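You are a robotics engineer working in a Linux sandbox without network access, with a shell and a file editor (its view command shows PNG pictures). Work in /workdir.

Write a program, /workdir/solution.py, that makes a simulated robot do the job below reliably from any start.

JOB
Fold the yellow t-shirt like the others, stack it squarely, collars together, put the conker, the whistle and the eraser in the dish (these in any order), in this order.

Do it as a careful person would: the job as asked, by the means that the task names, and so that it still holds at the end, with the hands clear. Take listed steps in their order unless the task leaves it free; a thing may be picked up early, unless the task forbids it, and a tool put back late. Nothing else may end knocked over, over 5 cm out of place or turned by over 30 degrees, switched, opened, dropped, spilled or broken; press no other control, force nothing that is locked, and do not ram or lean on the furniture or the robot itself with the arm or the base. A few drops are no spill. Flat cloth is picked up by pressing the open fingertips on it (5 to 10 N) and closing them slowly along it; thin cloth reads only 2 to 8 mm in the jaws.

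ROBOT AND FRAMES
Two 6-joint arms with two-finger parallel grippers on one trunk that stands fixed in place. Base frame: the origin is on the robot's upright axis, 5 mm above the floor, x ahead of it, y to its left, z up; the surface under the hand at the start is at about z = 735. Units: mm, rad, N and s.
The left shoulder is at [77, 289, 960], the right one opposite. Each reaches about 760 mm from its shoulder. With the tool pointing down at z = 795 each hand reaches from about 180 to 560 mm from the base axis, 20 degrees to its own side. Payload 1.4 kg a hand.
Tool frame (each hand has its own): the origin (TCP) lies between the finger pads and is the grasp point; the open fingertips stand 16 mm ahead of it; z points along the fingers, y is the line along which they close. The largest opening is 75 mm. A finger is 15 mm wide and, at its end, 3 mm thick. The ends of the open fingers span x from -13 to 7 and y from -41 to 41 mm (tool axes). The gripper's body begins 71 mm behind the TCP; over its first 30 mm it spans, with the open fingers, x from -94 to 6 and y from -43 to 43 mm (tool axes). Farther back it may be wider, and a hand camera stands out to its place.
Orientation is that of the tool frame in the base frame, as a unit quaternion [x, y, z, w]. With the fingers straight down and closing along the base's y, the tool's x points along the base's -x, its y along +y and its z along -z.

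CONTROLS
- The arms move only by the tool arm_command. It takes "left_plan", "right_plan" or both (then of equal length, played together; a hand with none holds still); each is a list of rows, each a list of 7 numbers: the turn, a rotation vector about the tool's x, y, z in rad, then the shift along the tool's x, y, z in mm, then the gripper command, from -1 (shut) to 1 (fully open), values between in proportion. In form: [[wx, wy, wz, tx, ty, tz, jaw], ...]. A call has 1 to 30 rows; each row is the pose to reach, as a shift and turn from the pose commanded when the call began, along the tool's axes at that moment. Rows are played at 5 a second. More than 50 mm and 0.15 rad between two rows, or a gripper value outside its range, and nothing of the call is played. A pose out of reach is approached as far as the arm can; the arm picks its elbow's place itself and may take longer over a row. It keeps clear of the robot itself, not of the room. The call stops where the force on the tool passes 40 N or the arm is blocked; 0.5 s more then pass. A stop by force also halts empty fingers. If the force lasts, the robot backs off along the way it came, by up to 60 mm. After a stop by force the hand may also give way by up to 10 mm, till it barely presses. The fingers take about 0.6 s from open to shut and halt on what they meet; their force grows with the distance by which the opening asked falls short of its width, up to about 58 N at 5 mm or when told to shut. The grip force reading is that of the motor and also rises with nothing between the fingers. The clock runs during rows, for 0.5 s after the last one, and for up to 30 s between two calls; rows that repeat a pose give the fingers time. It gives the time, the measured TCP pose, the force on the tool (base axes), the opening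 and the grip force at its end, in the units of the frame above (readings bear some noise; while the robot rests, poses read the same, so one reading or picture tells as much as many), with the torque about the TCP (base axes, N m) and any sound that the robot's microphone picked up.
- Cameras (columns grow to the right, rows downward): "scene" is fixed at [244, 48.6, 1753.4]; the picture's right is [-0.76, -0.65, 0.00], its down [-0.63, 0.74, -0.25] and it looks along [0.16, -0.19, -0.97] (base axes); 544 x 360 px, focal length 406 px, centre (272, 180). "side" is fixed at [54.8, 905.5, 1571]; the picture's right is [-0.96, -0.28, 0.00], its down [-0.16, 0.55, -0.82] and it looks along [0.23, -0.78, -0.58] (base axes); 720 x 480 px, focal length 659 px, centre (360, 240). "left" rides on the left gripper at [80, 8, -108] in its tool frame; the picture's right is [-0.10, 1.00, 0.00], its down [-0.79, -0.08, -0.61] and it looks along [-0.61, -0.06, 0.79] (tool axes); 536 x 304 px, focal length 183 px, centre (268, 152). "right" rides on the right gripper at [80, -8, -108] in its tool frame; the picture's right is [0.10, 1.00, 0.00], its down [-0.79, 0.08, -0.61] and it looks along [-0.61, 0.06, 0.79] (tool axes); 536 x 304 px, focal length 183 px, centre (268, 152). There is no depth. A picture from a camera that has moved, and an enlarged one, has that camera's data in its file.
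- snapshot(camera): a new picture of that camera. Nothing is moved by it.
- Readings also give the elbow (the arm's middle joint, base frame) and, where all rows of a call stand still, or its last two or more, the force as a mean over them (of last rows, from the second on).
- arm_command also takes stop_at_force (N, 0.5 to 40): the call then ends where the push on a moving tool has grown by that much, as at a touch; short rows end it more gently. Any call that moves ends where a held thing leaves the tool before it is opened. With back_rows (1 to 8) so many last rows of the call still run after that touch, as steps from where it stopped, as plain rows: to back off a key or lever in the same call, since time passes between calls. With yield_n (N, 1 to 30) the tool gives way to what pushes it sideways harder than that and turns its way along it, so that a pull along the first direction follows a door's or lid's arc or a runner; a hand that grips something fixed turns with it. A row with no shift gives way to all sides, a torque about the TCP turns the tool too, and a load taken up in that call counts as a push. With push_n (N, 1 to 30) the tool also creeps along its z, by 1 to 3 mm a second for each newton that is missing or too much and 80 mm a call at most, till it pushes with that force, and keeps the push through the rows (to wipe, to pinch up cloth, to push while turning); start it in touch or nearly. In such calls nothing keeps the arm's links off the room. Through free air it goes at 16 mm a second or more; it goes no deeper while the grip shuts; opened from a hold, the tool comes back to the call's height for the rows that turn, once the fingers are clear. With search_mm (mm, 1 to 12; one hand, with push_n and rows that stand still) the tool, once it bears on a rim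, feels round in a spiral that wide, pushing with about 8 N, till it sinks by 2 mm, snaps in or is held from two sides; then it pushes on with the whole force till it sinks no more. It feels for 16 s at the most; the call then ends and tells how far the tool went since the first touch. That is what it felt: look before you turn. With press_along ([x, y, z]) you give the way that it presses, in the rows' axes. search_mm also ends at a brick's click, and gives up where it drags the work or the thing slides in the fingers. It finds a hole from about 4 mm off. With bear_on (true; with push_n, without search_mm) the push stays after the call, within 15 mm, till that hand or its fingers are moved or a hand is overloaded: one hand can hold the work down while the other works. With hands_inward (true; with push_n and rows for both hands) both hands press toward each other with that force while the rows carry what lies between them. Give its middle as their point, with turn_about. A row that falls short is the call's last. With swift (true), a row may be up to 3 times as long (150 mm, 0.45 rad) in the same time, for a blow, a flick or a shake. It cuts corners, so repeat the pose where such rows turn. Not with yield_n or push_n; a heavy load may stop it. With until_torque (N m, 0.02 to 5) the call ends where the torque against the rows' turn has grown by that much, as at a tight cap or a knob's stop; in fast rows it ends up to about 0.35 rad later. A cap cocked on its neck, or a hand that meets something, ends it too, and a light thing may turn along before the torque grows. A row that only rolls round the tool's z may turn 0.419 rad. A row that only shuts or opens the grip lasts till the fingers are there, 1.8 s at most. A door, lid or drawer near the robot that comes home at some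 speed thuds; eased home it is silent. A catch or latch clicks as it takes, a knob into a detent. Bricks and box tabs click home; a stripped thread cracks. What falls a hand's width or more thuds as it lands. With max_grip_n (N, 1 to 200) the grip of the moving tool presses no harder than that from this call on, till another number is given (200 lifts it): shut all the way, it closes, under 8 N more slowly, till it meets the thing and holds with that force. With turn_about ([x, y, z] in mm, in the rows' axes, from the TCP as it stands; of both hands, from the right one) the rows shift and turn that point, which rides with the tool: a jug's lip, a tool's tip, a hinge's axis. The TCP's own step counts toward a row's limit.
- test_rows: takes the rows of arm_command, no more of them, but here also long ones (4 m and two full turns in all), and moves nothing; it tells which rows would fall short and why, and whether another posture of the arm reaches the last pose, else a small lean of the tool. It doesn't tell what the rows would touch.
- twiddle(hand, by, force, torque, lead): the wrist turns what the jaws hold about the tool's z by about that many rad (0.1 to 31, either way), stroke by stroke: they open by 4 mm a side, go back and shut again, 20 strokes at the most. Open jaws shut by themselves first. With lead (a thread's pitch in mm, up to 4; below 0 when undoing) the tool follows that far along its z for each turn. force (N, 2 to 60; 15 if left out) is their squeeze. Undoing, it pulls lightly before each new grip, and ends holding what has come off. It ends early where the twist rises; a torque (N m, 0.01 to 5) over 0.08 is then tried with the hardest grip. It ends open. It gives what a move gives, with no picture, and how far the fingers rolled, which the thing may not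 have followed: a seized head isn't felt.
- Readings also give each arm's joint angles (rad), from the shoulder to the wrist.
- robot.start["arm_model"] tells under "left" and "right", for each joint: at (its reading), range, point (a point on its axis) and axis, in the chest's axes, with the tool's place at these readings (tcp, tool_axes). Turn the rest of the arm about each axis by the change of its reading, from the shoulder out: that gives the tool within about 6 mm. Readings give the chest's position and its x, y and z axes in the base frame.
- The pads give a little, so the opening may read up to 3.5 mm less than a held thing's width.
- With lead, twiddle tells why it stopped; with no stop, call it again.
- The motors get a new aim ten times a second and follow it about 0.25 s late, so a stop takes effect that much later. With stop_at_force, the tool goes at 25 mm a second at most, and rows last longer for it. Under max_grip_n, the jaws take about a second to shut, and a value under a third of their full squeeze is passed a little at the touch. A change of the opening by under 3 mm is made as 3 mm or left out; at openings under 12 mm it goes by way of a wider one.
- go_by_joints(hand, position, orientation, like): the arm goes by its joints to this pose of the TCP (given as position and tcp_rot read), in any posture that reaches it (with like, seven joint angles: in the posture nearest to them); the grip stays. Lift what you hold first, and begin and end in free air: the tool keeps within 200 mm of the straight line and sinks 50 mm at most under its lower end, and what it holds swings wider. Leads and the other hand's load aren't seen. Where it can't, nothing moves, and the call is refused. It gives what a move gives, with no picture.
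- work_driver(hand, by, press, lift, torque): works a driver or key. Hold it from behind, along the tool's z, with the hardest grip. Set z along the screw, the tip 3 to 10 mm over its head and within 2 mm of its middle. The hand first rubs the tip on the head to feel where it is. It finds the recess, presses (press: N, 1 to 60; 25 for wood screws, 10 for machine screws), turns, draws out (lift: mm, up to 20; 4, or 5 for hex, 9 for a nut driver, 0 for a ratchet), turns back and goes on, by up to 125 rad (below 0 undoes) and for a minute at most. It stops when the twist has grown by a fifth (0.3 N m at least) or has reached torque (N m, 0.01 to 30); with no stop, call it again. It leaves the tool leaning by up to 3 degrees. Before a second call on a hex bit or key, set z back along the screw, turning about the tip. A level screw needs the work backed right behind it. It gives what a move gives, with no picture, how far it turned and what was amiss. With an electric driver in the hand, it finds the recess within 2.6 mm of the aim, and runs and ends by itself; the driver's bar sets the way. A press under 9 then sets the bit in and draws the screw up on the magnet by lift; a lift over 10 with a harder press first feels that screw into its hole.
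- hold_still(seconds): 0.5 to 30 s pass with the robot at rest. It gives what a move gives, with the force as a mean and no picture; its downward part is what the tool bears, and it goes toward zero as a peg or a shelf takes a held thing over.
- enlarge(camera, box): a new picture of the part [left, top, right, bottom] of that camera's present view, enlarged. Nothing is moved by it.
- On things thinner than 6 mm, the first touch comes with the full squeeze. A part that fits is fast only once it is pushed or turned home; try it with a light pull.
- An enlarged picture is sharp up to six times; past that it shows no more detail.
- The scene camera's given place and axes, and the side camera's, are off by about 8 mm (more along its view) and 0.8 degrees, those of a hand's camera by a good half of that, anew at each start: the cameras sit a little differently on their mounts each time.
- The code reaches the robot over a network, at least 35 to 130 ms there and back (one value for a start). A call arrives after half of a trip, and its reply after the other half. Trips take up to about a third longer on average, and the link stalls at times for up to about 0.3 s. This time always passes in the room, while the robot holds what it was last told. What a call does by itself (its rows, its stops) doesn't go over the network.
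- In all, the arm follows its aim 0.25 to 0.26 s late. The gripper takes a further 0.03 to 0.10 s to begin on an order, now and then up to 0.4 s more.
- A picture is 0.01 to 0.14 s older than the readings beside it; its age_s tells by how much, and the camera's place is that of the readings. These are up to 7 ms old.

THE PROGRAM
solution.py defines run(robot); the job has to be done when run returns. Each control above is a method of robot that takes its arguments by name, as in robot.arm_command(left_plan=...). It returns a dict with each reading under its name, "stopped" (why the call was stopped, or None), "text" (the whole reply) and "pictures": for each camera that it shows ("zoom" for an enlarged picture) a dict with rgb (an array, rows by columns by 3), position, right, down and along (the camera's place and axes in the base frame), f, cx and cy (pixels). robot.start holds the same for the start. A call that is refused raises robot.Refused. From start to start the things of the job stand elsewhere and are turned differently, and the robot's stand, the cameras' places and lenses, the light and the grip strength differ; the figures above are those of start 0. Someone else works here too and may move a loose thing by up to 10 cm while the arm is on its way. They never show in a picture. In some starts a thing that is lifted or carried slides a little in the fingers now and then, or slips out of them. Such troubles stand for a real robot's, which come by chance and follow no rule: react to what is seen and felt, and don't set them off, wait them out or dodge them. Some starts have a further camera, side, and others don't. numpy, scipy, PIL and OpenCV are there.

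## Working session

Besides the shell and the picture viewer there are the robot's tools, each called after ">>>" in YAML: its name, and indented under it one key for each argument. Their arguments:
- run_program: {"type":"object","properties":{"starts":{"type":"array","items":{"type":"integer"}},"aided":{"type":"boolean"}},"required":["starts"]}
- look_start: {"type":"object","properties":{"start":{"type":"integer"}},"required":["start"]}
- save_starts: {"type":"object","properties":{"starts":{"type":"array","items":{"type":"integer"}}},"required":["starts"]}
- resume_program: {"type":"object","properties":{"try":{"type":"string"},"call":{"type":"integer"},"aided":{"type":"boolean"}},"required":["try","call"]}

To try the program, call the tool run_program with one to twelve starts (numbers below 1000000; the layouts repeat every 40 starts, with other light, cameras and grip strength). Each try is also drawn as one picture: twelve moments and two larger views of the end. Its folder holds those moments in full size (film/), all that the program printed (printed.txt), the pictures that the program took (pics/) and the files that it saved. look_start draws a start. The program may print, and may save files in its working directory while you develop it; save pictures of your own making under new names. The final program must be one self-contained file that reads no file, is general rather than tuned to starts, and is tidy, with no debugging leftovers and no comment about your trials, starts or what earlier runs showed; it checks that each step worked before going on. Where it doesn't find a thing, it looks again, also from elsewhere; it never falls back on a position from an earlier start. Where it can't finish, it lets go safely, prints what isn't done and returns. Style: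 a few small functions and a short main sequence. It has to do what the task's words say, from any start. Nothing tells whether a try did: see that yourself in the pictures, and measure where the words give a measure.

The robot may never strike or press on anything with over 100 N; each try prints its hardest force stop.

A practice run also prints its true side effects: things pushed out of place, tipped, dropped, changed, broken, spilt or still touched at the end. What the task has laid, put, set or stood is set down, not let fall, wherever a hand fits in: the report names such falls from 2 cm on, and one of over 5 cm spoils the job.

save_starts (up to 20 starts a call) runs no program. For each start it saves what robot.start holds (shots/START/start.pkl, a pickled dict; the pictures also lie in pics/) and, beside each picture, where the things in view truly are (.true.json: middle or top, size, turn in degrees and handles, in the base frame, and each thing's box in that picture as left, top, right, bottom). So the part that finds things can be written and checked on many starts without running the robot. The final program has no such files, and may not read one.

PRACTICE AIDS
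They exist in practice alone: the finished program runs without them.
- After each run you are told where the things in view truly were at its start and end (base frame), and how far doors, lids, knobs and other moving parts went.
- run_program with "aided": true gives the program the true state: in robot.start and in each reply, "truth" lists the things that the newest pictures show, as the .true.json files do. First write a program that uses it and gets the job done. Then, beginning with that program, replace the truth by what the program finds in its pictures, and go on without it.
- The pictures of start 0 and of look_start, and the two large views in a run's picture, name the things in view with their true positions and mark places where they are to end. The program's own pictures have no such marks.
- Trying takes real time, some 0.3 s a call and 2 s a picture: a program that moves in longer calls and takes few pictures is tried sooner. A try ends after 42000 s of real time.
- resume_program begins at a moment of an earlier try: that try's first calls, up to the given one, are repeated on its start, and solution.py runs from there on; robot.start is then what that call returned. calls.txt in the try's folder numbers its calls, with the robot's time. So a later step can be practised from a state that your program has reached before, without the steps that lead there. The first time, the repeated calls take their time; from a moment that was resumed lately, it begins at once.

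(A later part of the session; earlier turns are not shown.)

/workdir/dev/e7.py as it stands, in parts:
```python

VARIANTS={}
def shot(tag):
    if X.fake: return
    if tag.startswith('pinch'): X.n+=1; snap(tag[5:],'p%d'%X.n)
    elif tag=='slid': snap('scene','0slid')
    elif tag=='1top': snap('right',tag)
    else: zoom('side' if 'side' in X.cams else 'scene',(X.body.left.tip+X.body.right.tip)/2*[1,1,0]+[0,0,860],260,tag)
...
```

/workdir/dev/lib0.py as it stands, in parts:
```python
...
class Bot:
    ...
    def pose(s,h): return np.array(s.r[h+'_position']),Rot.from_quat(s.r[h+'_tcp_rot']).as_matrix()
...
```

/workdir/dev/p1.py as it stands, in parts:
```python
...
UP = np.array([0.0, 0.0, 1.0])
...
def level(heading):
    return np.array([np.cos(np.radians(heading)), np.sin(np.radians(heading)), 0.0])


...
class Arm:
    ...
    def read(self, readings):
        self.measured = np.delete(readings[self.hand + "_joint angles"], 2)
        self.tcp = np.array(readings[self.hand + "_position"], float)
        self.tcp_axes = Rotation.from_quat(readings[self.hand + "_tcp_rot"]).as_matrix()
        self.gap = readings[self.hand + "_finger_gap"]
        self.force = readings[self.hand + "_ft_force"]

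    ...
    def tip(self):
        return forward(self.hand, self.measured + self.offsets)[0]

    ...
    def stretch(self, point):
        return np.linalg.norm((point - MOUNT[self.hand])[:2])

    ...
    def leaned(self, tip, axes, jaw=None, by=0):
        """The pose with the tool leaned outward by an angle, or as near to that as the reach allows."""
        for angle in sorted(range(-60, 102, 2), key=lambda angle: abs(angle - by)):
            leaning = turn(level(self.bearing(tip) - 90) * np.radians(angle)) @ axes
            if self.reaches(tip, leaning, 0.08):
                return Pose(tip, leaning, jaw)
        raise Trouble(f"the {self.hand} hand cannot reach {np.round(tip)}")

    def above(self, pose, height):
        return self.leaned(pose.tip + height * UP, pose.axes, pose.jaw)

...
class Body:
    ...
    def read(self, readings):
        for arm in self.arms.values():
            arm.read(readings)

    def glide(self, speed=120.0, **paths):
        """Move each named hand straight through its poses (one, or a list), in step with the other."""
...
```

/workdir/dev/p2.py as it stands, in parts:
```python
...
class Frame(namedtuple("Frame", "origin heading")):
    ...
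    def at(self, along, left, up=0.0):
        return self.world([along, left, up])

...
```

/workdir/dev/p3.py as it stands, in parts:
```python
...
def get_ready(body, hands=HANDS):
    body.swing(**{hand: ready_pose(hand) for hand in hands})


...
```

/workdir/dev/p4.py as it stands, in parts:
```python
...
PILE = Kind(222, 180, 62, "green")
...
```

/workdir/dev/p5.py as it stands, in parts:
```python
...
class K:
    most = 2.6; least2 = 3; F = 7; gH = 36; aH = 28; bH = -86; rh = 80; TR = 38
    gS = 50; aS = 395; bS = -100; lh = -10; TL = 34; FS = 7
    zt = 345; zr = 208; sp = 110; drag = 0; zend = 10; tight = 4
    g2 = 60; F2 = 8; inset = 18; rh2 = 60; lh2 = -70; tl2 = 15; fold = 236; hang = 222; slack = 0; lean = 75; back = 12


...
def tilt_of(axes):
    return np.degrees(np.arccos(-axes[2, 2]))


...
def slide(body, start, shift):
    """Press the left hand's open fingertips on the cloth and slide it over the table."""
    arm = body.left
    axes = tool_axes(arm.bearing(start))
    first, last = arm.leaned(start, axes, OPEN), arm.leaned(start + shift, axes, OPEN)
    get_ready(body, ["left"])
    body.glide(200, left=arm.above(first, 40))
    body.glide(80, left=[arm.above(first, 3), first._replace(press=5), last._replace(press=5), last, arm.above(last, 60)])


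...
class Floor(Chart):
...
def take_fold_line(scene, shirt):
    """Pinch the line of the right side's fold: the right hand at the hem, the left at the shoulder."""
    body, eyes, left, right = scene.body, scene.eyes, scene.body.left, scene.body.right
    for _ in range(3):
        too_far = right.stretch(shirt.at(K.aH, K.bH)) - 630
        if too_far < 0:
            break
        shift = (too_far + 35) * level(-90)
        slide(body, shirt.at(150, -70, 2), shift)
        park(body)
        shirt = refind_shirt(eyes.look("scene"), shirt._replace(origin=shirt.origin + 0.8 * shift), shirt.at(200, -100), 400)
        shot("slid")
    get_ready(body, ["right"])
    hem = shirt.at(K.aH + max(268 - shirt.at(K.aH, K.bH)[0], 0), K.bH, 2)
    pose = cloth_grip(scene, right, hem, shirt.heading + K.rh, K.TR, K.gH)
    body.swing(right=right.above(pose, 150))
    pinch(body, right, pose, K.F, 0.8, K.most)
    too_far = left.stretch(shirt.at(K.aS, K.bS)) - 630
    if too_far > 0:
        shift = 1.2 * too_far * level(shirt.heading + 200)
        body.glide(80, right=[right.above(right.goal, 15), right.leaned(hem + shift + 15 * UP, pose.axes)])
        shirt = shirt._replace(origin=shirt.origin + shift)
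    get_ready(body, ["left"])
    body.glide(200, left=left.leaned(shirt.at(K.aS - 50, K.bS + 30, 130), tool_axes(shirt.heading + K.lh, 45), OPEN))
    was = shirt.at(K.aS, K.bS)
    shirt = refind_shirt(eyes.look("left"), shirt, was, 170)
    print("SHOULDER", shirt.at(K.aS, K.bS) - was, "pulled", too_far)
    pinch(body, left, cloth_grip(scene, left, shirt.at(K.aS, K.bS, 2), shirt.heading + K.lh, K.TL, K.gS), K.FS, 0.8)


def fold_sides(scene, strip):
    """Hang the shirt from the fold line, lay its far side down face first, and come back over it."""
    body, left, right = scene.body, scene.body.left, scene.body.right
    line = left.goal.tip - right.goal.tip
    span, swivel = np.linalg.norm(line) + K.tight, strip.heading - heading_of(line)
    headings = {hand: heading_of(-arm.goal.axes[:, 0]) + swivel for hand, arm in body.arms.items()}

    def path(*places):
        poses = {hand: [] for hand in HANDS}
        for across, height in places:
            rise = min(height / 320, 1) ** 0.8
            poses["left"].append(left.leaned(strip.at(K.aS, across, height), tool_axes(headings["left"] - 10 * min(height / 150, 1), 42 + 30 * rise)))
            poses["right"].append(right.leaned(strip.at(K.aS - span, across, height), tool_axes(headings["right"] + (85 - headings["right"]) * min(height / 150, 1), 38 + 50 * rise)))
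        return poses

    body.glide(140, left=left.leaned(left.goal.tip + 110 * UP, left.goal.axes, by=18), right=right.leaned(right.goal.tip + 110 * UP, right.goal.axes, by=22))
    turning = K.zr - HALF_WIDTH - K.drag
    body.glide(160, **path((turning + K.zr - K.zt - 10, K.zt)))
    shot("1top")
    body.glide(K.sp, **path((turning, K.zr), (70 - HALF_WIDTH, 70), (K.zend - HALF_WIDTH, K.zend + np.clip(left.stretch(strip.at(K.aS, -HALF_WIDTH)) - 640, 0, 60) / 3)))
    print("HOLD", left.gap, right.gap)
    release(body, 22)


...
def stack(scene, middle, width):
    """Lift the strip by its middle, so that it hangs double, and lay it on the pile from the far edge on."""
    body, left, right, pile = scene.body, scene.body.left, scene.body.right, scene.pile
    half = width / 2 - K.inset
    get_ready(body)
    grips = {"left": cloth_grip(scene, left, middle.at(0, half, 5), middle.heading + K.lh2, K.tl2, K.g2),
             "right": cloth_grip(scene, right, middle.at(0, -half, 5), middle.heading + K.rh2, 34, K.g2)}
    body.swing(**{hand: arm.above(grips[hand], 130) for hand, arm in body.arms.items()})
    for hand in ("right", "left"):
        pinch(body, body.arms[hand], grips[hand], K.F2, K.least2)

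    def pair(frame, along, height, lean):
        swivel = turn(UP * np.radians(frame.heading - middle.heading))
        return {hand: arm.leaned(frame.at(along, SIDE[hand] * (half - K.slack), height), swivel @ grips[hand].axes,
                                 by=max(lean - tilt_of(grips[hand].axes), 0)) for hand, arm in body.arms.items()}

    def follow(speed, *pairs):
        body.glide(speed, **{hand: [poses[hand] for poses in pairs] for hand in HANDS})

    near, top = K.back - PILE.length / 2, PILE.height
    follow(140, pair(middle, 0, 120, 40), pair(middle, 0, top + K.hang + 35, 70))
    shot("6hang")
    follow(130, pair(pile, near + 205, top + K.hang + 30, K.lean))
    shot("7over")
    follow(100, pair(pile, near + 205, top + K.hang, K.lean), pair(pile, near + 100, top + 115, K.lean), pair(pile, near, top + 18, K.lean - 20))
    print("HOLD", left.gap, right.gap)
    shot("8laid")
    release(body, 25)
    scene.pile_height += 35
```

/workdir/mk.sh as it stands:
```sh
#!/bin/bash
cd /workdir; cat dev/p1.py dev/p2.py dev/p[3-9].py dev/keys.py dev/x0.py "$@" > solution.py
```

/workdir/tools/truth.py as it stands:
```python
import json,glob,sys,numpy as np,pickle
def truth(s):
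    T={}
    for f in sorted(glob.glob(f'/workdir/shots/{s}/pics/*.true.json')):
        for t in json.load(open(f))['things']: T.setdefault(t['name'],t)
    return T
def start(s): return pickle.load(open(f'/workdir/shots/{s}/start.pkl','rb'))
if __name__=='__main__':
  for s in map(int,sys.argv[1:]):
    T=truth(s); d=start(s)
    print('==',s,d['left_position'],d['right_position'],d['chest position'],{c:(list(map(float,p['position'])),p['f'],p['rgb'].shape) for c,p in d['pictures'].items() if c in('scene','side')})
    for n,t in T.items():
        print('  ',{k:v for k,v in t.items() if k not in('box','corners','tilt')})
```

```bash
cd /workdir && cat tools/fake.py tools/caps.py tools/lay.py dev/keys.py; cat tools/t4.py; ls runs | tail -30; ls view | head -50
```

```text
"""dry run: kinematic stand-in for the robot, to catch slips in the code and poses out of reach"""
import sys,os,traceback,importlib.util; sys.path[:0]=['/workdir/tools','/workdir/dev']
from truth import *
import lib0,caps
from lib0 import Rot,rv,ik,okpose
def say(*a): print(*a,file=sys.__stdout__)
class Fake:
    fake=True
    class Refused(Exception): pass
    def __init__(s,n):
        s.start=start(n); T=truth(n); T.setdefault('folded green t-shirt',dict(name='folded green t-shirt',**{2:dict(centre=[645,-207,0],yaw=-92),5:dict(centre=[615,-200,0],yaw=-90),8:dict(centre=[570,-100,0],yaw=-80)}.get(n,{}))); s.strip=None; s.shift=np.zeros(3); s.held={}; s.z=T['conker']['foot_top_z'][0]; s.T=list(T.values()); s.start['truth']=s.T; s.r=dict(s.start); s.t=0; s.n=0
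        s.p={h:(np.array(s.r[h+'_position']),Rot.from_quat(s.r[h+'_tcp_rot']).as_matrix()) for h in lib0.HANDS}
    def arm_command(s,left_plan=None,right_plan=None,**kw):
        s.r=r=dict(s.r); n=len(left_plan or right_plan); Q={h:[np.array(r[h+'_joint angles'])]*n for h in lib0.HANDS}; s.n=' '.join(f.name for f in traceback.extract_stack()[-7:-3] if f.name not in('run','experiment','<module>','glide'))
        for h,pl in(('left',left_plan),('right',right_plan)):
            if not pl: continue
            assert len(pl)<=30 and len(pl)==n
            p0,R0=s.p[h]; prev=np.zeros(7); bad=None
            for k,row in enumerate(map(np.array,pl)):
                if not kw.get('swift'): assert np.linalg.norm((row-prev)[3:6])<=50 and (Rot.from_rotvec(row[:3])*Rot.from_rotvec(prev[:3]).inv()).magnitude()<=0.15,(row,prev)
                prev=row; p,R=p0+R0@row[3:6],R0@rv(row[:3]); Q[h][k]=ik(h,p,R)[0]
                if not okpose(h,p,R,515): bad=(p,*ik(h,p,R))
            if bad: say('!!REACH',s.n,h,*bad)
            s.p[h]=(p,R); r[h+'_position']=list(p); r[h+'_tcp_rot']=list(Rot.from_matrix(R).as_quat()); r[h+'_finger_gap']=max(4,(row[6]+1)*37.5); r[h+'_joint angles']=list(ik(h,p,R)[0])
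            tip=p+R@[4,0,16]
            if h in s.held:
                s.held[h]['centre']=list(tip)
                if row[6]>-.99: del s.held[h]
            elif row[6]<-.99:
                for t in s.T:
                    if t['name'] in('conker','whistle','eraser') and np.linalg.norm(tip-t['centre'])<25: s.held[h]=t
            r[h+'_finger_gap']=max(21 if h in s.held else 5 if s.strip else 2,(row[6]+1)*37.5)
            g=min(caps.beam(h,q) for q in Q[h])
            if g[0]<0: say('!!BEAM',s.n,h,round(g[0]),g[1],p)
            g=min(caps.table(h,q,s.z) for q in Q[h])
            if g[0]<-15: say('!!TABLE',s.n,h,round(g[0]),g[1],p)
        g=min((*caps.gap(a,b),k) for k,(a,b) in enumerate(zip(Q['left'],Q['right'])))
        if g[0]<15: say('!!ARMS',s.n,round(g[0]),*g[1:],'of',n,s.p['left'][0],s.p['right'][0])
        s.t+=n*.2+.6; r['clock']=s.t; r['stopped']=None
        r.pop('arm_model',None)
        return r
    def cam(s,camera):
        if camera not in s.start['pictures']: raise s.Refused('no camera')
        c=dict(s.start['pictures'][camera])
        if camera in s.p:
            p0,R0=np.array(s.start[camera+'_position']),Rot.from_quat(s.start[camera+'_tcp_rot']).as_matrix(); p,R=s.p[camera]; Q=R@R0.T
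            c['position']=p+Q@(c['position']-p0)
            for k in('right','down','along'): c[k]=Q@c[k]
        return c
    def render(s,c,H,W):
        m=s.m; T={t['name']:t for t in s.T}; u,v=np.meshgrid(np.arange(W)+.5,np.arange(H)+.5)
        rays=((u-c['cx'])/c['f'])[...,None]*c['right']+((v-c['cy'])/c['f'])[...,None]*c['down']+c['along']; im=np.full((H,W,3),150,np.uint8)
        def draw(F,poly,h,col):
            P=c['position']+rays*((s.z+h-c['position'][2])/np.minimum(rays[...,2:],-1e-4)); L=F.local(P)[...,:2]; o=poly.min(0)-2
            ras=m.cv2.fillPoly(np.zeros(tuple((np.ptp(poly,axis=0)+5).astype(int)[::-1]),np.uint8),[np.int32(np.round(poly-o))],1)
            im[m.cv2.remap(ras,np.float32(np.clip(L-o,-9,9999)),None,m.cv2.INTER_NEAREST)>0]=col
        fr=lambda n,d=0:m.Frame(np.array([*T[n]['centre'][:2],s.z]),T[n]['yaw']+d); sh=m.true_shirt(T); pile=fr('folded green t-shirt',90)
        draw(m.Frame(sh.origin,sh.heading/2),m.mirrored([(-40,900),(700,900)]),0,(115,128,135))
        draw(m.Frame(pile.origin,sh.heading/2),np.array([(170,-150),(170,290),(400,290),(400,-150)]),0,(200,200,198))
        if s.strip: draw(s.strip,m.mirrored([(0,92),(450,92)]),8,(200,165,105))
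        else: draw(sh._replace(origin=sh.origin+s.shift),m.SHIRT,2.5,(200,165,105))
        draw(fr('dish'),m.rectangle(125,105),24,(75,122,124))
        for n,l,w in(('conker',30,30),('whistle',45,20),('eraser',45,22)): draw(fr(n),m.rectangle(l,w),11,(200,140,143))
        draw(pile,m.rectangle(222,180),53,(110,141,115))
        return dict(c,rgb=im)
    def snapshot(s,camera): c=s.cam(camera); return {'truth':s.T,'pictures':{camera:s.render(c,*c['rgb'].shape[:2])}}
    def enlarge(s,camera,box):
        c=s.cam(camera); k=1.5; c.update(f=c['f']*k,cx=(c['cx']-box[0])*k,cy=(c['cy']-box[1])*k)
        return {'truth':s.T,'pictures':{'zoom':s.render(c,int((box[3]-box[1])*k),int((box[2]-box[0])*k))}}
    def go_by_joints(s,**k): say('!!REGAIN'); return s.r
    def test_rows(s,**k): return {}
    def hold_still(s,seconds): return s.r
if __name__=='__main__':
    sp=importlib.util.spec_from_file_location('sol','/workdir/solution.py'); m=importlib.util.module_from_spec(sp); sp.loader.exec_module(m)
    os.chdir('/tmp')
    for n in sys.argv[1:]:
        f=Fake(int(n)); f.m=m; say('START',n); m.run(f); sys.stdout=sys.__stdout__; say('  time %.0f'%f.t)
import sys,pickle,numpy as np; sys.path[:0]=['/workdir/dev']
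from lib0 import MOUNT,rv
def frames(h,q):
    s=-1 if h=="left" else 1
    steps=[([0,0,0],[0,0,s],q[0]),([20,0,0],[0,1,0],q[1]),([0,0,264],[0,1,0],q[3]-np.pi/2),([245,0,60],[0,1,0],q[4]),([74,0,0],[0,0,-s],q[5]-np.pi/2),([0,0,0],[s,0,0],q[6])]
    p=MOUNT[h].copy();R=np.eye(3);F=[]
    for t,a,v in steps:
        p=p+R@t; R=R@rv(np.array(a)*v); F.append((p,R))
    F.append((p+R@[166.3,0,-44],R@np.array([[0,0,1],[0,1,0],[-1,0,0.]]))); return F
X=pickle.load(open('/workdir/tools/coll.pkl','rb'))[0]; FR=[1,2,2,3,3,6,6,6,6,6]; TT=np.linspace(0,1,7)
NAMES=['upper','elbow','fore','w1','w2','hand','bodyA','bodyB','fingers','boom']
def balls(h,q):
    F=frames(h,q); L=X[:,None,:3]+TT[None,:,None]*(X[:,3:6]-X[:,:3])[:,None]
    return np.vstack([F[f][0]+L[c]@F[f][1].T for c,f in enumerate(FR)]),np.repeat(X[:,6],7)
def gap(ql,qr):
    (a,r),(b,_)=balls('left',ql),balls('right',qr); d=np.linalg.norm(a[:,None]-b,axis=2)-r[:,None]-r; i,j=np.unravel_index(d.argmin(),d.shape)
    return d.min(),NAMES[i//7],NAMES[j//7]
def beam(h,q):
    a,r=balls(h,q); a=a[21:]; r=r[21:]; dx=a[:,0]-170; dz=np.maximum(a[:,2]-880,800-a[:,2])
    d=np.hypot(np.maximum(dx,0),np.maximum(dz,0))+np.minimum(np.maximum(dx,dz),0)-r
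    return d.min(),NAMES[3+d.argmin()//7]
def table(h,q,z):
    a,r=balls(h,q); d=a[:,2]-r-z; d[56:63]=99; return d.min(),NAMES[d.argmin()//7]
import sys; sys.path[:0]=['/workdir/tools','/workdir/dev']
from truth import *
import caps
exec(open('/workdir/dev/p1.py').read()+open('/workdir/dev/p2.py').read())
np.set_printoptions(precision=0,suppress=True,linewidth=200)
def layout(s):
    T=truth(s)
    if s==2: T={**truth(42),**T}
    t=T['yellow t-shirt']; c=np.array(t['own_corners']); o=(c[0]+c[1])/2; o[2]=T['conker']['foot_top_z'][0]
    return Frame(o,heading_of(np.array(t['neck'])-o)),T
def q7(h,tip,axes,sp=0.08):
    q=inverse(h,tip,axes)
    return np.insert(q,2,0) if np.all(q>JOINT_MIN+sp) and np.all(q<JOINT_MAX-sp) else None
if __name__=='__main__':
  for s in range(20):
    F,T=layout(s); S=F.at(405,-94); H=F.at(20,-85); best=(-999,)
    QL=[(hl,tl,q) for hl in(-25,-10,0) for tl in(20,30,38,45) for q in[q7('left',S,tool_axes(F.heading+hl,tl))] if q is not None]
    QR=[(hr,tr,q,caps.beam('right',q)[0]) for hr in(30,45,60,75,90) for tr in(25,35,45) for q in[q7('right',H,tool_axes(F.heading+hr,tr))] if q is not None]
    res={}
    for hr,tr,qr,bm in QR:
        for hl,tl,ql in QL: res[hr]=max(res.get(hr,-99),round(min(caps.gap(ql,qr)[0],bm+10)))
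    c=lambda n:np.array(T[n]['centre'][:2]).astype(int) if n in T else None
    print(s,F.origin[:2].astype(int),round(F.heading),'pile',c('folded green t-shirt'),'dish',c('dish'),'things',*[c(n) for n in('conker','whistle','eraser')],'L' if QL else '-','R' if QR else '-',list(res.items()))
KEYS={244.0: 0, 288.2: 1, 217.4: 2, 300.8: 3, 880.2: 4, 328.1: 5, 138.5: 6, 161.8: 7, 324.4: 8, 100.5: 9, 109.5: 10, 656.5: 11, 410.4: 12, 225.0: 13, 35.1: 14, 336.0: 15, 305.8: 16, 794.6: 17, 877.0: 18, 222.1: 19, 204.7: 41, 277.3: 42, 298.3: 46, 203.3: 49, 343.9: 52, 248.8: 54, 478.9: 59, 175.4: 82, 359.7: 89, 268.0: 99, 691.1: 129, 525.3: 169, 274.9: 209, -1.9: 249, 141.9: 289, 95.4: 329, 202.4: 369, 242.5: 409, 122.9: 449, 74.4: 489}
def start_id(robot):
    p=robot.start['pictures'].get('scene') or robot.snapshot(camera='scene')['pictures']['scene']
    return KEYS.get(float(p['position'][0]))
from lay import *
import time
exec(open('/workdir/dev/p3.py').read()+open('/workdir/dev/p4.py').read())
class R:
    def snapshot(s,camera): return {'pictures':{camera:s.pic}}
for f in sorted(glob.glob('/workdir/runs/007_*/cal.pkl')):
    d=pickle.load(open(f,'rb')); r=R(); r.start=d['start']; body=Body(r); eyes=Eyes(body); T=d['T']
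    r.pic=d['wide']['scene']['pictures']['scene']; p=eyes.take('scene'); sc=Scene(body,eyes,T['conker']['foot_top_z'][0])
    sc.pile=sc.find(p,PILE); sc.dish=sc.find(p,DISH); print(f[-16:],sc.pile,sc.dish,[(round(b.length),round(b.width)) for k in(PILE,DISH) for b in list(p.blobs(k.colour,sc.height+.85*k.height))[:1]])
    if sc.dish:
        sc.things=sc.find_things(p); print({n:(b.frame.origin-T[n]['centre'],round(b.length),round(b.width)) for n,b in sc.things.items()}); t=time.time()
        if sc.pile: print([(n,)+(lambda g:(g[0],round(heading_of(-g[1].axes[:,0])),g[2],g[1].jaw))(plan_grasp(sc,n,['right'])) for n in sc.things],round(time.time()-t,2))
007_start0
007_start10
007_start11
007_start13
007_start18
007_start3
007_start7
007_start9
008_start129
008_start169
008_start209
008_start249
008_start289
008_start329
008_start369
008_start409
008_start449
008_start49
008_start89
008_start9
009_start0
009_start1
009_start10
009_start11
009_start12
009_start14
009_start18
009_start2
009_start4
009_start7
a.png
b.png
```

View /workdir/start0/pics/000_side.png

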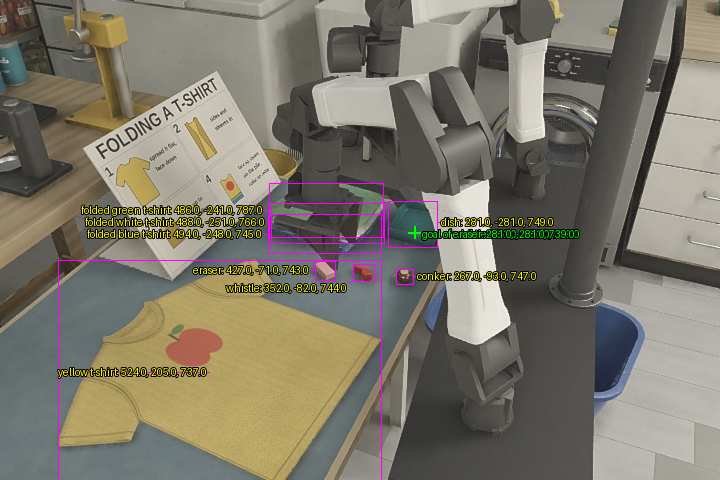

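```bash
cd /workdir && sed -i 's/(200,165,105)/(182,165,105)/g' tools/fake.py && ./mk.sh dev/e7.py && (python3 tools/fake.py 0 1 2 3 4 5 6 7 8 9 > /tmp/f1.txt 2>&1 & python3 tools/fake.py 10 11 12 13 14 15 16 17 18 19 > /tmp/f2.txt 2>&1; wait); cat /tmp/f1.txt /tmp/f2.txt | grep -E "START|PLAN|!!|Trouble|Error|Trying" | cut -c1-170
```

```text
START 0
PLAN [260. 160.] 0 rL 639 rM 555 blocking 0 of 3
!!ARMS take_fold_line pinch 8 elbow w2 2 of 3 [639.4  76.  785.5] [286.5 148.5 772.7]
!!ARMS take_fold_line pinch -6 elbow w2 5 of 13 [602.3  90.3 694.2] [286.5 148.5 772.7]
!!ARMS take_fold_line pinch -3 elbow w2 0 of 3 [639.3  76.  751.1] [286.5 148.5 772.7]
START 1
PLAN [320. 180.] -4 rL 690 rM 599 blocking 0 of 3
!!ARMS take_fold_line pinch 12 elbow w2 5 of 13 [602.6  95.9 693.5] [282.7 127.4 771.4]
    raise Trouble(f"the {self.hand} hand cannot reach {np.round(tip)}")
sol.Trouble: the left hand cannot reach [ 740. -109. 1048.]
START 2
PLAN [290. 180.] 0 rL 660 rM 590 blocking 0 of 3
!!ARMS take_fold_line pinch 13 elbow w1 2 of 3 [660.2 145.8 797.6] [300.6 165.4 784.8]
!!ARMS take_fold_line pinch 0 elbow w2 5 of 13 [622.6 155.4 706.3] [300.6 165.4 784.8]
!!ARMS take_fold_line pinch 3 elbow w2 0 of 3 [660.1 145.9 762.8] [300.6 165.4 784.8]
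    raise Trouble(f"the {self.hand} hand cannot reach {np.round(tip)}")
sol.Trouble: the left hand cannot reach [ 755. -138. 1061.]
START 3
PLAN [280. 200.] -4 rL 646 rM 581 blocking 0 of 3
!!ARMS take_fold_line pinch 13 elbow w2 2 of 3 [657.  128.6 794.5] [298.1 157.2 781.7]
!!ARMS take_fold_line pinch -1 elbow w2 5 of 13 [619.6 139.3 703.1] [298.1 157.2 781.7]
!!ARMS take_fold_line pinch 2 elbow w2 0 of 3 [656.9 128.6 759.8] [298.1 157.2 781.7]
START 4
PLAN [250. 220.] 0 rL 610 rM 589 blocking 0 of 3
!!ARMS take_fold_line pinch -26 elbow w1 2 of 3 [674.6 217.4 791.5] [315.7 250.7 779.8]
!!ARMS take_fold_line pinch -40 elbow w2 5 of 13 [635.9 223.  700.3] [315.7 250.7 779.8]
!!ARMS take_fold_line pinch -37 elbow w1 0 of 3 [674.5 217.4 756.8] [315.7 250.7 779.8]
!!ARMS fold_sides -2 upper w1 0 of 4 [673.4 217.3 876.1] [311.8 244.5 886.5]
START 5
PLAN [280. 190.] 0 rL 647 rM 590 blocking 0 of 3
!!ARMS take_fold_line pinch 12 elbow w2 5 of 13 [611.2 109.3 702. ] [289.2 124.4 780.4]
!!ARMS take_fold_line pinch 15 elbow w2 0 of 3 [647.9  96.9 758.7] [289.2 124.4 780.4]
START 6
PLAN [240. 210.] 8 rL 597 rM 605 blocking 3 of 3
!!ARMS take_fold_line pinch 5 elbow w1 2 of 3 [677.9 267.2 786.5] [313.7 254.9 752.6]
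!!ARMS take_fold_line pinch -14 elbow w1 5 of 13 [638.2 269.6 695.5] [313.7 254.9 752.6]
!!ARMS take_fold_line pinch -10 elbow w1 0 of 3 [677.8 267.2 752.1] [313.7 254.9 752.6]
Trying again, as the fingers missed a small thing
Trying again, as the fingers missed a small thing
Trying again, as the fingers missed a small thing
Trying again, as the fingers missed a small thing
Trying again, as the fingers missed a small thing
Trying again, as the fingers missed a small thing
Trying again, as the fingers missed a small thing
Trying again, as the fingers missed a small thing
Trying again, as the fingers missed a small thing
Trying again, as the fingers missed a small thing
Trying again, as the fingers missed a small thing
Trying again, as the fingers missed a small thing
    raise Trouble("not all of the small things were found and put in the dish")
sol.Trouble: not all of the small things were found and put in the dish
START 7
PLAN [300. 200.] -8 rL 666 rM 581 blocking 0 of 3
START 8
PLAN [250. 200.] 0 rL 616 rM 575 blocking 0 of 3
!!ARMS take_fold_line pinch 11 elbow w1 5 of 13 [624.6 206.7 708.5] [298.9 198.6 765.7]
!!ARMS take_fold_line pinch 15 elbow w1 0 of 3 [663.1 200.3 764.2] [298.9 198.6 765.7]
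START 9
PLAN [250. 190.] 4 rL 616 rM 583 blocking 0 of 3
START 10
PLAN [280. 160.] 0 rL 657 rM 570 blocking 0 of 3
!!ARMS take_fold_line pinch 6 elbow w2 5 of 13 [614.9 130.4 690.4] [294.6 150.8 768.7]
!!ARMS take_fold_line pinch 9 elbow w2 0 of 3 [653.1 118.8 747.3] [294.6 150.8 768.7]
    raise Trouble(f"the {self.hand} hand cannot reach {np.round(tip)}")
sol.Trouble: the left hand cannot reach [ 730. -125. 1045.]
START 11
PLAN [240. 190.] 8 rL 602 rM 590 blocking 0 of 3
START 12
PLAN [240. 130.] 12 rL 612 rM 562 blocking 0 of 3
!!BEAM fill_dish move_thing take right -2 boom [ 238.  -115.5  810.8]
!!BEAM fill_dish move_thing take right -2 boom [ 238.  -115.3  810.8]
START 13
PLAN [260. 160.] 0 rL 639 rM 555 blocking 0 of 3
!!ARMS take_fold_line pinch -2 elbow w1 2 of 3 [661.8 150.8 786.5] [304.2 194.5 774.2]
!!ARMS take_fold_line pinch -17 elbow w2 5 of 13 [623.3 160.5 695.3] [304.2 194.5 774.2]
!!ARMS take_fold_line pinch -14 elbow w2 0 of 3 [661.7 150.8 752.1] [304.2 194.5 774.2]
START 14
PLAN [260. 160.] 0 rL 639 rM 555 blocking 0 of 3
START 15
PLAN [260. 210.] 0 rL 622 rM 589 blocking 2 of 3
!!ARMS take_fold_line pinch -24 elbow w1 2 of 3 [668.3 181.6 792.5] [311.7 234.5 780.7]
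!!ARMS take_fold_line pinch -38 elbow w2 5 of 13 [630.  189.4 701.3] [311.7 234.5 780.7]
!!ARMS take_fold_line pinch -35 elbow w1 0 of 3 [668.2 181.6 757.8] [311.7 234.5 780.7]
!!ARMS fold_sides -2 upper w1 0 of 4 [667.1 181.5 877.1] [307.9 228.4 887.2]
Trying again, as the fingers missed a small thing
Trying again, as the fingers missed a small thing
Trying again, as the fingers missed a small thing
Trying again, as the fingers missed a small thing
Trying again, as the fingers missed a small thing
Trying again, as the fingers missed a small thing
Trying again, as the fingers missed a small thing
Trying again, as the fingers missed a small thing
Trying again, as the fingers missed a small thing
Trying again, as the fingers missed a small thing
Trying again, as the fingers missed a small thing
Trying again, as the fingers missed a small thing
    raise Trouble("not all of the small things were found and put in the dish")
sol.Trouble: not all of the small things were found and put in the dish
START 16
PLAN [260. 160.] 0 rL 639 rM 555 blocking 0 of 3
!!ARMS take_fold_line pinch -10 elbow w2 2 of 3 [645.7  94.8 798.5] [293.9 173.7 786. ]
!!ARMS take_fold_line pinch -22 elbow w2 5 of 13 [609.2 107.7 707.1] [293.9 173.7 786. ]
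!!ARMS take_fold_line pinch -20 elbow w2 0 of 3 [645.6  94.8 763.6] [293.9 173.7 786. ]
!!ARMS fold_sides 15 elbow w2 0 of 4 [644.5  95.1 883.1] [290.3 167.7 892.4]
START 17
PLAN [280. 190.] 0 rL 647 rM 590 blocking 0 of 3
!!ARMS take_fold_line pinch -3 elbow w1 2 of 3 [640.4  83.2 798.6] [285.7 146.  786. ]
!!ARMS take_fold_line pinch -16 elbow w2 5 of 13 [604.1  96.8 707.3] [285.7 146.  786. ]
!!ARMS take_fold_line pinch -13 elbow w2 0 of 3 [640.2  83.3 763.7] [285.7 146.  786. ]
START 18
PLAN [260. 160.] 0 rL 639 rM 555 blocking 0 of 3
!!ARMS take_fold_line pinch 6 elbow w2 5 of 13 [630.  181.3 695.1] [308.9 166.9 773.9]
!!ARMS take_fold_line pinch 9 elbow w2 0 of 3 [668.7 173.3 752. ] [308.9 166.9 773.9]
START 19
PLAN [240. 210.] 8 rL 597 rM 605 blocking 2 of 3
!!ARMS take_fold_line pinch 14 upper w1 5 of 13 [608.2 285.4 707. ] [284.5 258.6 759.6]
!!ARMS fold_sides 14 upper bodyA 9 of 23 [632.4 183.1 760.6] [272.4 115.5 756.5]
Trying again, as the fingers missed a small thing
Trying again, as the fingers missed a small thing
Trying again, as the fingers missed a small thing
Trying again, as the fingers missed a small thing
Trying again, as the fingers missed a small thing
Trying again, as the fingers missed a small thing
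Trying again, as the fingers missed a small thing
Trying again, as the fingers missed a small thing
Trying again, as the fingers missed a small thing
Trying again, as the fingers missed a small thing
Trying again, as the fingers missed a small thing
Trying again, as the fingers missed a small thing
    raise Trouble("not all of the small things were found and put in the dish")
sol.Trouble: not all of the small things were found and put in the dish
```

```bash
cd /workdir && python3 - <<'E'
s=open('dev/p5.py').read()
old=s[s.index("    too_far = left.stretch(shirt.at(K.aS, K.bS)) - 630"):s.index("    get_ready(body, [\"left\"])\n    body.glide(200, left=left.leaned(shirt.at(K.aS - 50")]
new='''    too_far = max(left.stretch(shirt.at(K.aS, K.bS)) - 630, 0)
    shift = 1.2 * too_far * level(shirt.heading + 195)
    aside = np.clip(hem[1] + shift[1] - K.ymax, 0, 70) * level(-90)
    body.glide(80, right=[right.above(right.goal, 15), right.leaned(hem + shift + 20 * UP, pose.axes),
                          right.leaned(hem + shift + aside + 55 * UP, pose.axes, by=64 - tilt_of(pose.axes))])
    shirt = shirt._replace(origin=shirt.origin + shift)
'''
s=s.replace(old,new).replace("    most = 2.6;","    ymax = 160; most = 2.6;")
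old=s[s.index("    near, top = K.back"):s.index('    print("HOLD", left.gap, right.gap)\n    shot("8laid")')]
new='''    near, top = K.back - PILE.length / 2, PILE.height
    far = near + K.run
    while left.stretch(pile.at(far, half)) > 778:
        far -= 2
    print("FAR", far - near - K.run)
    follow(140, pair(middle, 0, 120, 40), pair(middle, 0, top + K.hang + 35, 70))
    shot("6hang")
    follow(130, pair(pile, far - 5, top + K.hang + 25, K.lean))
    shot("7over")
    follow(100, pair(pile, far, top + K.hang, K.lean), pair(pile, (near + far) / 2, top + 115, K.lean), pair(pile, near, top + 18, K.lean - 20))
'''
s=s.replace(old,new).replace("back = 12","back = 12; run = 205")
open('dev/p5.py','w').write(s)
s=open('tools/fake.py').read()
s=s.replace("s.held[h]['centre']=list(tip)","s.held[h]['centre']=[*tip[:2],s.z+10]")
open('tools/fake.py','w').write(s)
E
cat > tools/dry.sh <<'E'
#!/bin/bash
cd /workdir; (python3 tools/fake.py 0 1 2 3 4 5 6 7 8 9 > /tmp/f1.txt 2>&1 & python3 tools/fake.py 10 11 12 13 14 15 16 17 18 19 > /tmp/f2.txt 2>&1; wait); cat /tmp/f1.txt /tmp/f2.txt | grep -E "START|${1:-XXX}|!!|Trouble|Error|Trying" | uniq | cut -c1-150 | tr '\n' '|' | sed 's/|START/\nS/g'
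E
chmod +x tools/dry.sh; ./mk.sh dev/e7.py; tools/dry.sh "FAR -"
```

```text
START 0
S 1|FAR -20.0
S 2|FAR -52.0
S 3
S 4|!!ARMS fold_sides 14 upper bodyA 9 of 23 [635.1 140.1 758.3] [268.  120.9 754.3]
S 5|FAR -12.0
S 6|!!ARMS fold_sides 6 upper bodyA 9 of 23 [632.5 184.6 753.4] [260.6 114.3 750. ]
S 7
S 8
S 9
S 10|FAR -20.0
S 11
S 12|!!BEAM fill_dish move_thing take right -2 boom [ 238.  -115.5  810.8]|!!BEAM fill_dish move_thing take right -2 boom [ 238.  -115.3  810.8]
S 13
S 14
S 15
S 16
S 17
S 18
S 19|!!ARMS fold_sides 2 upper bodyA 9 of 23 [632.5 184.6 760.5] [258.3 114.1 757. ]|
```

```bash
cd /workdir && sed -i 's/^VARIANTS={}/VARIANTS={3:dict(g2=45),8:dict(g2=45),5:dict(inset=10),14:dict(inset=10)}/' dev/e7.py && ./mk.sh dev/e7.py && python3 tools/fake.py 3 | tail -12
```

```text
{'g2': 45}
PLAN [280. 200.] -4 rL 646 rM 581 blocking 0 of 3
PINCH right 0 2 77 38 [-25.7 -38.6 -49.2] [-0.3, 0.3, 0.2]
SHOULDER [0. 0. 0.] pulled 33.1329942437186
PINCH left 0 2 -13 34 [-43.   10.8 -58.9] [0.0, 0.3, 0.5]
HOLD 2 2
STRIP [216.7  -4.7   8. ] 3.5 len 460 widths [182. 182. 183. 182. 182. 182. 171. 152. 133.]
PINCH right 0 5 60 34 [-37.8 -32.2 -59.8] [-0.3, 0.3, 0.2]
PINCH left 0 5 -70 14 [-24.5  -0.9 -30.3] [0.0, 0.3, 0.5]
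FAR 0.0
HOLD 5 5
  time 199
```

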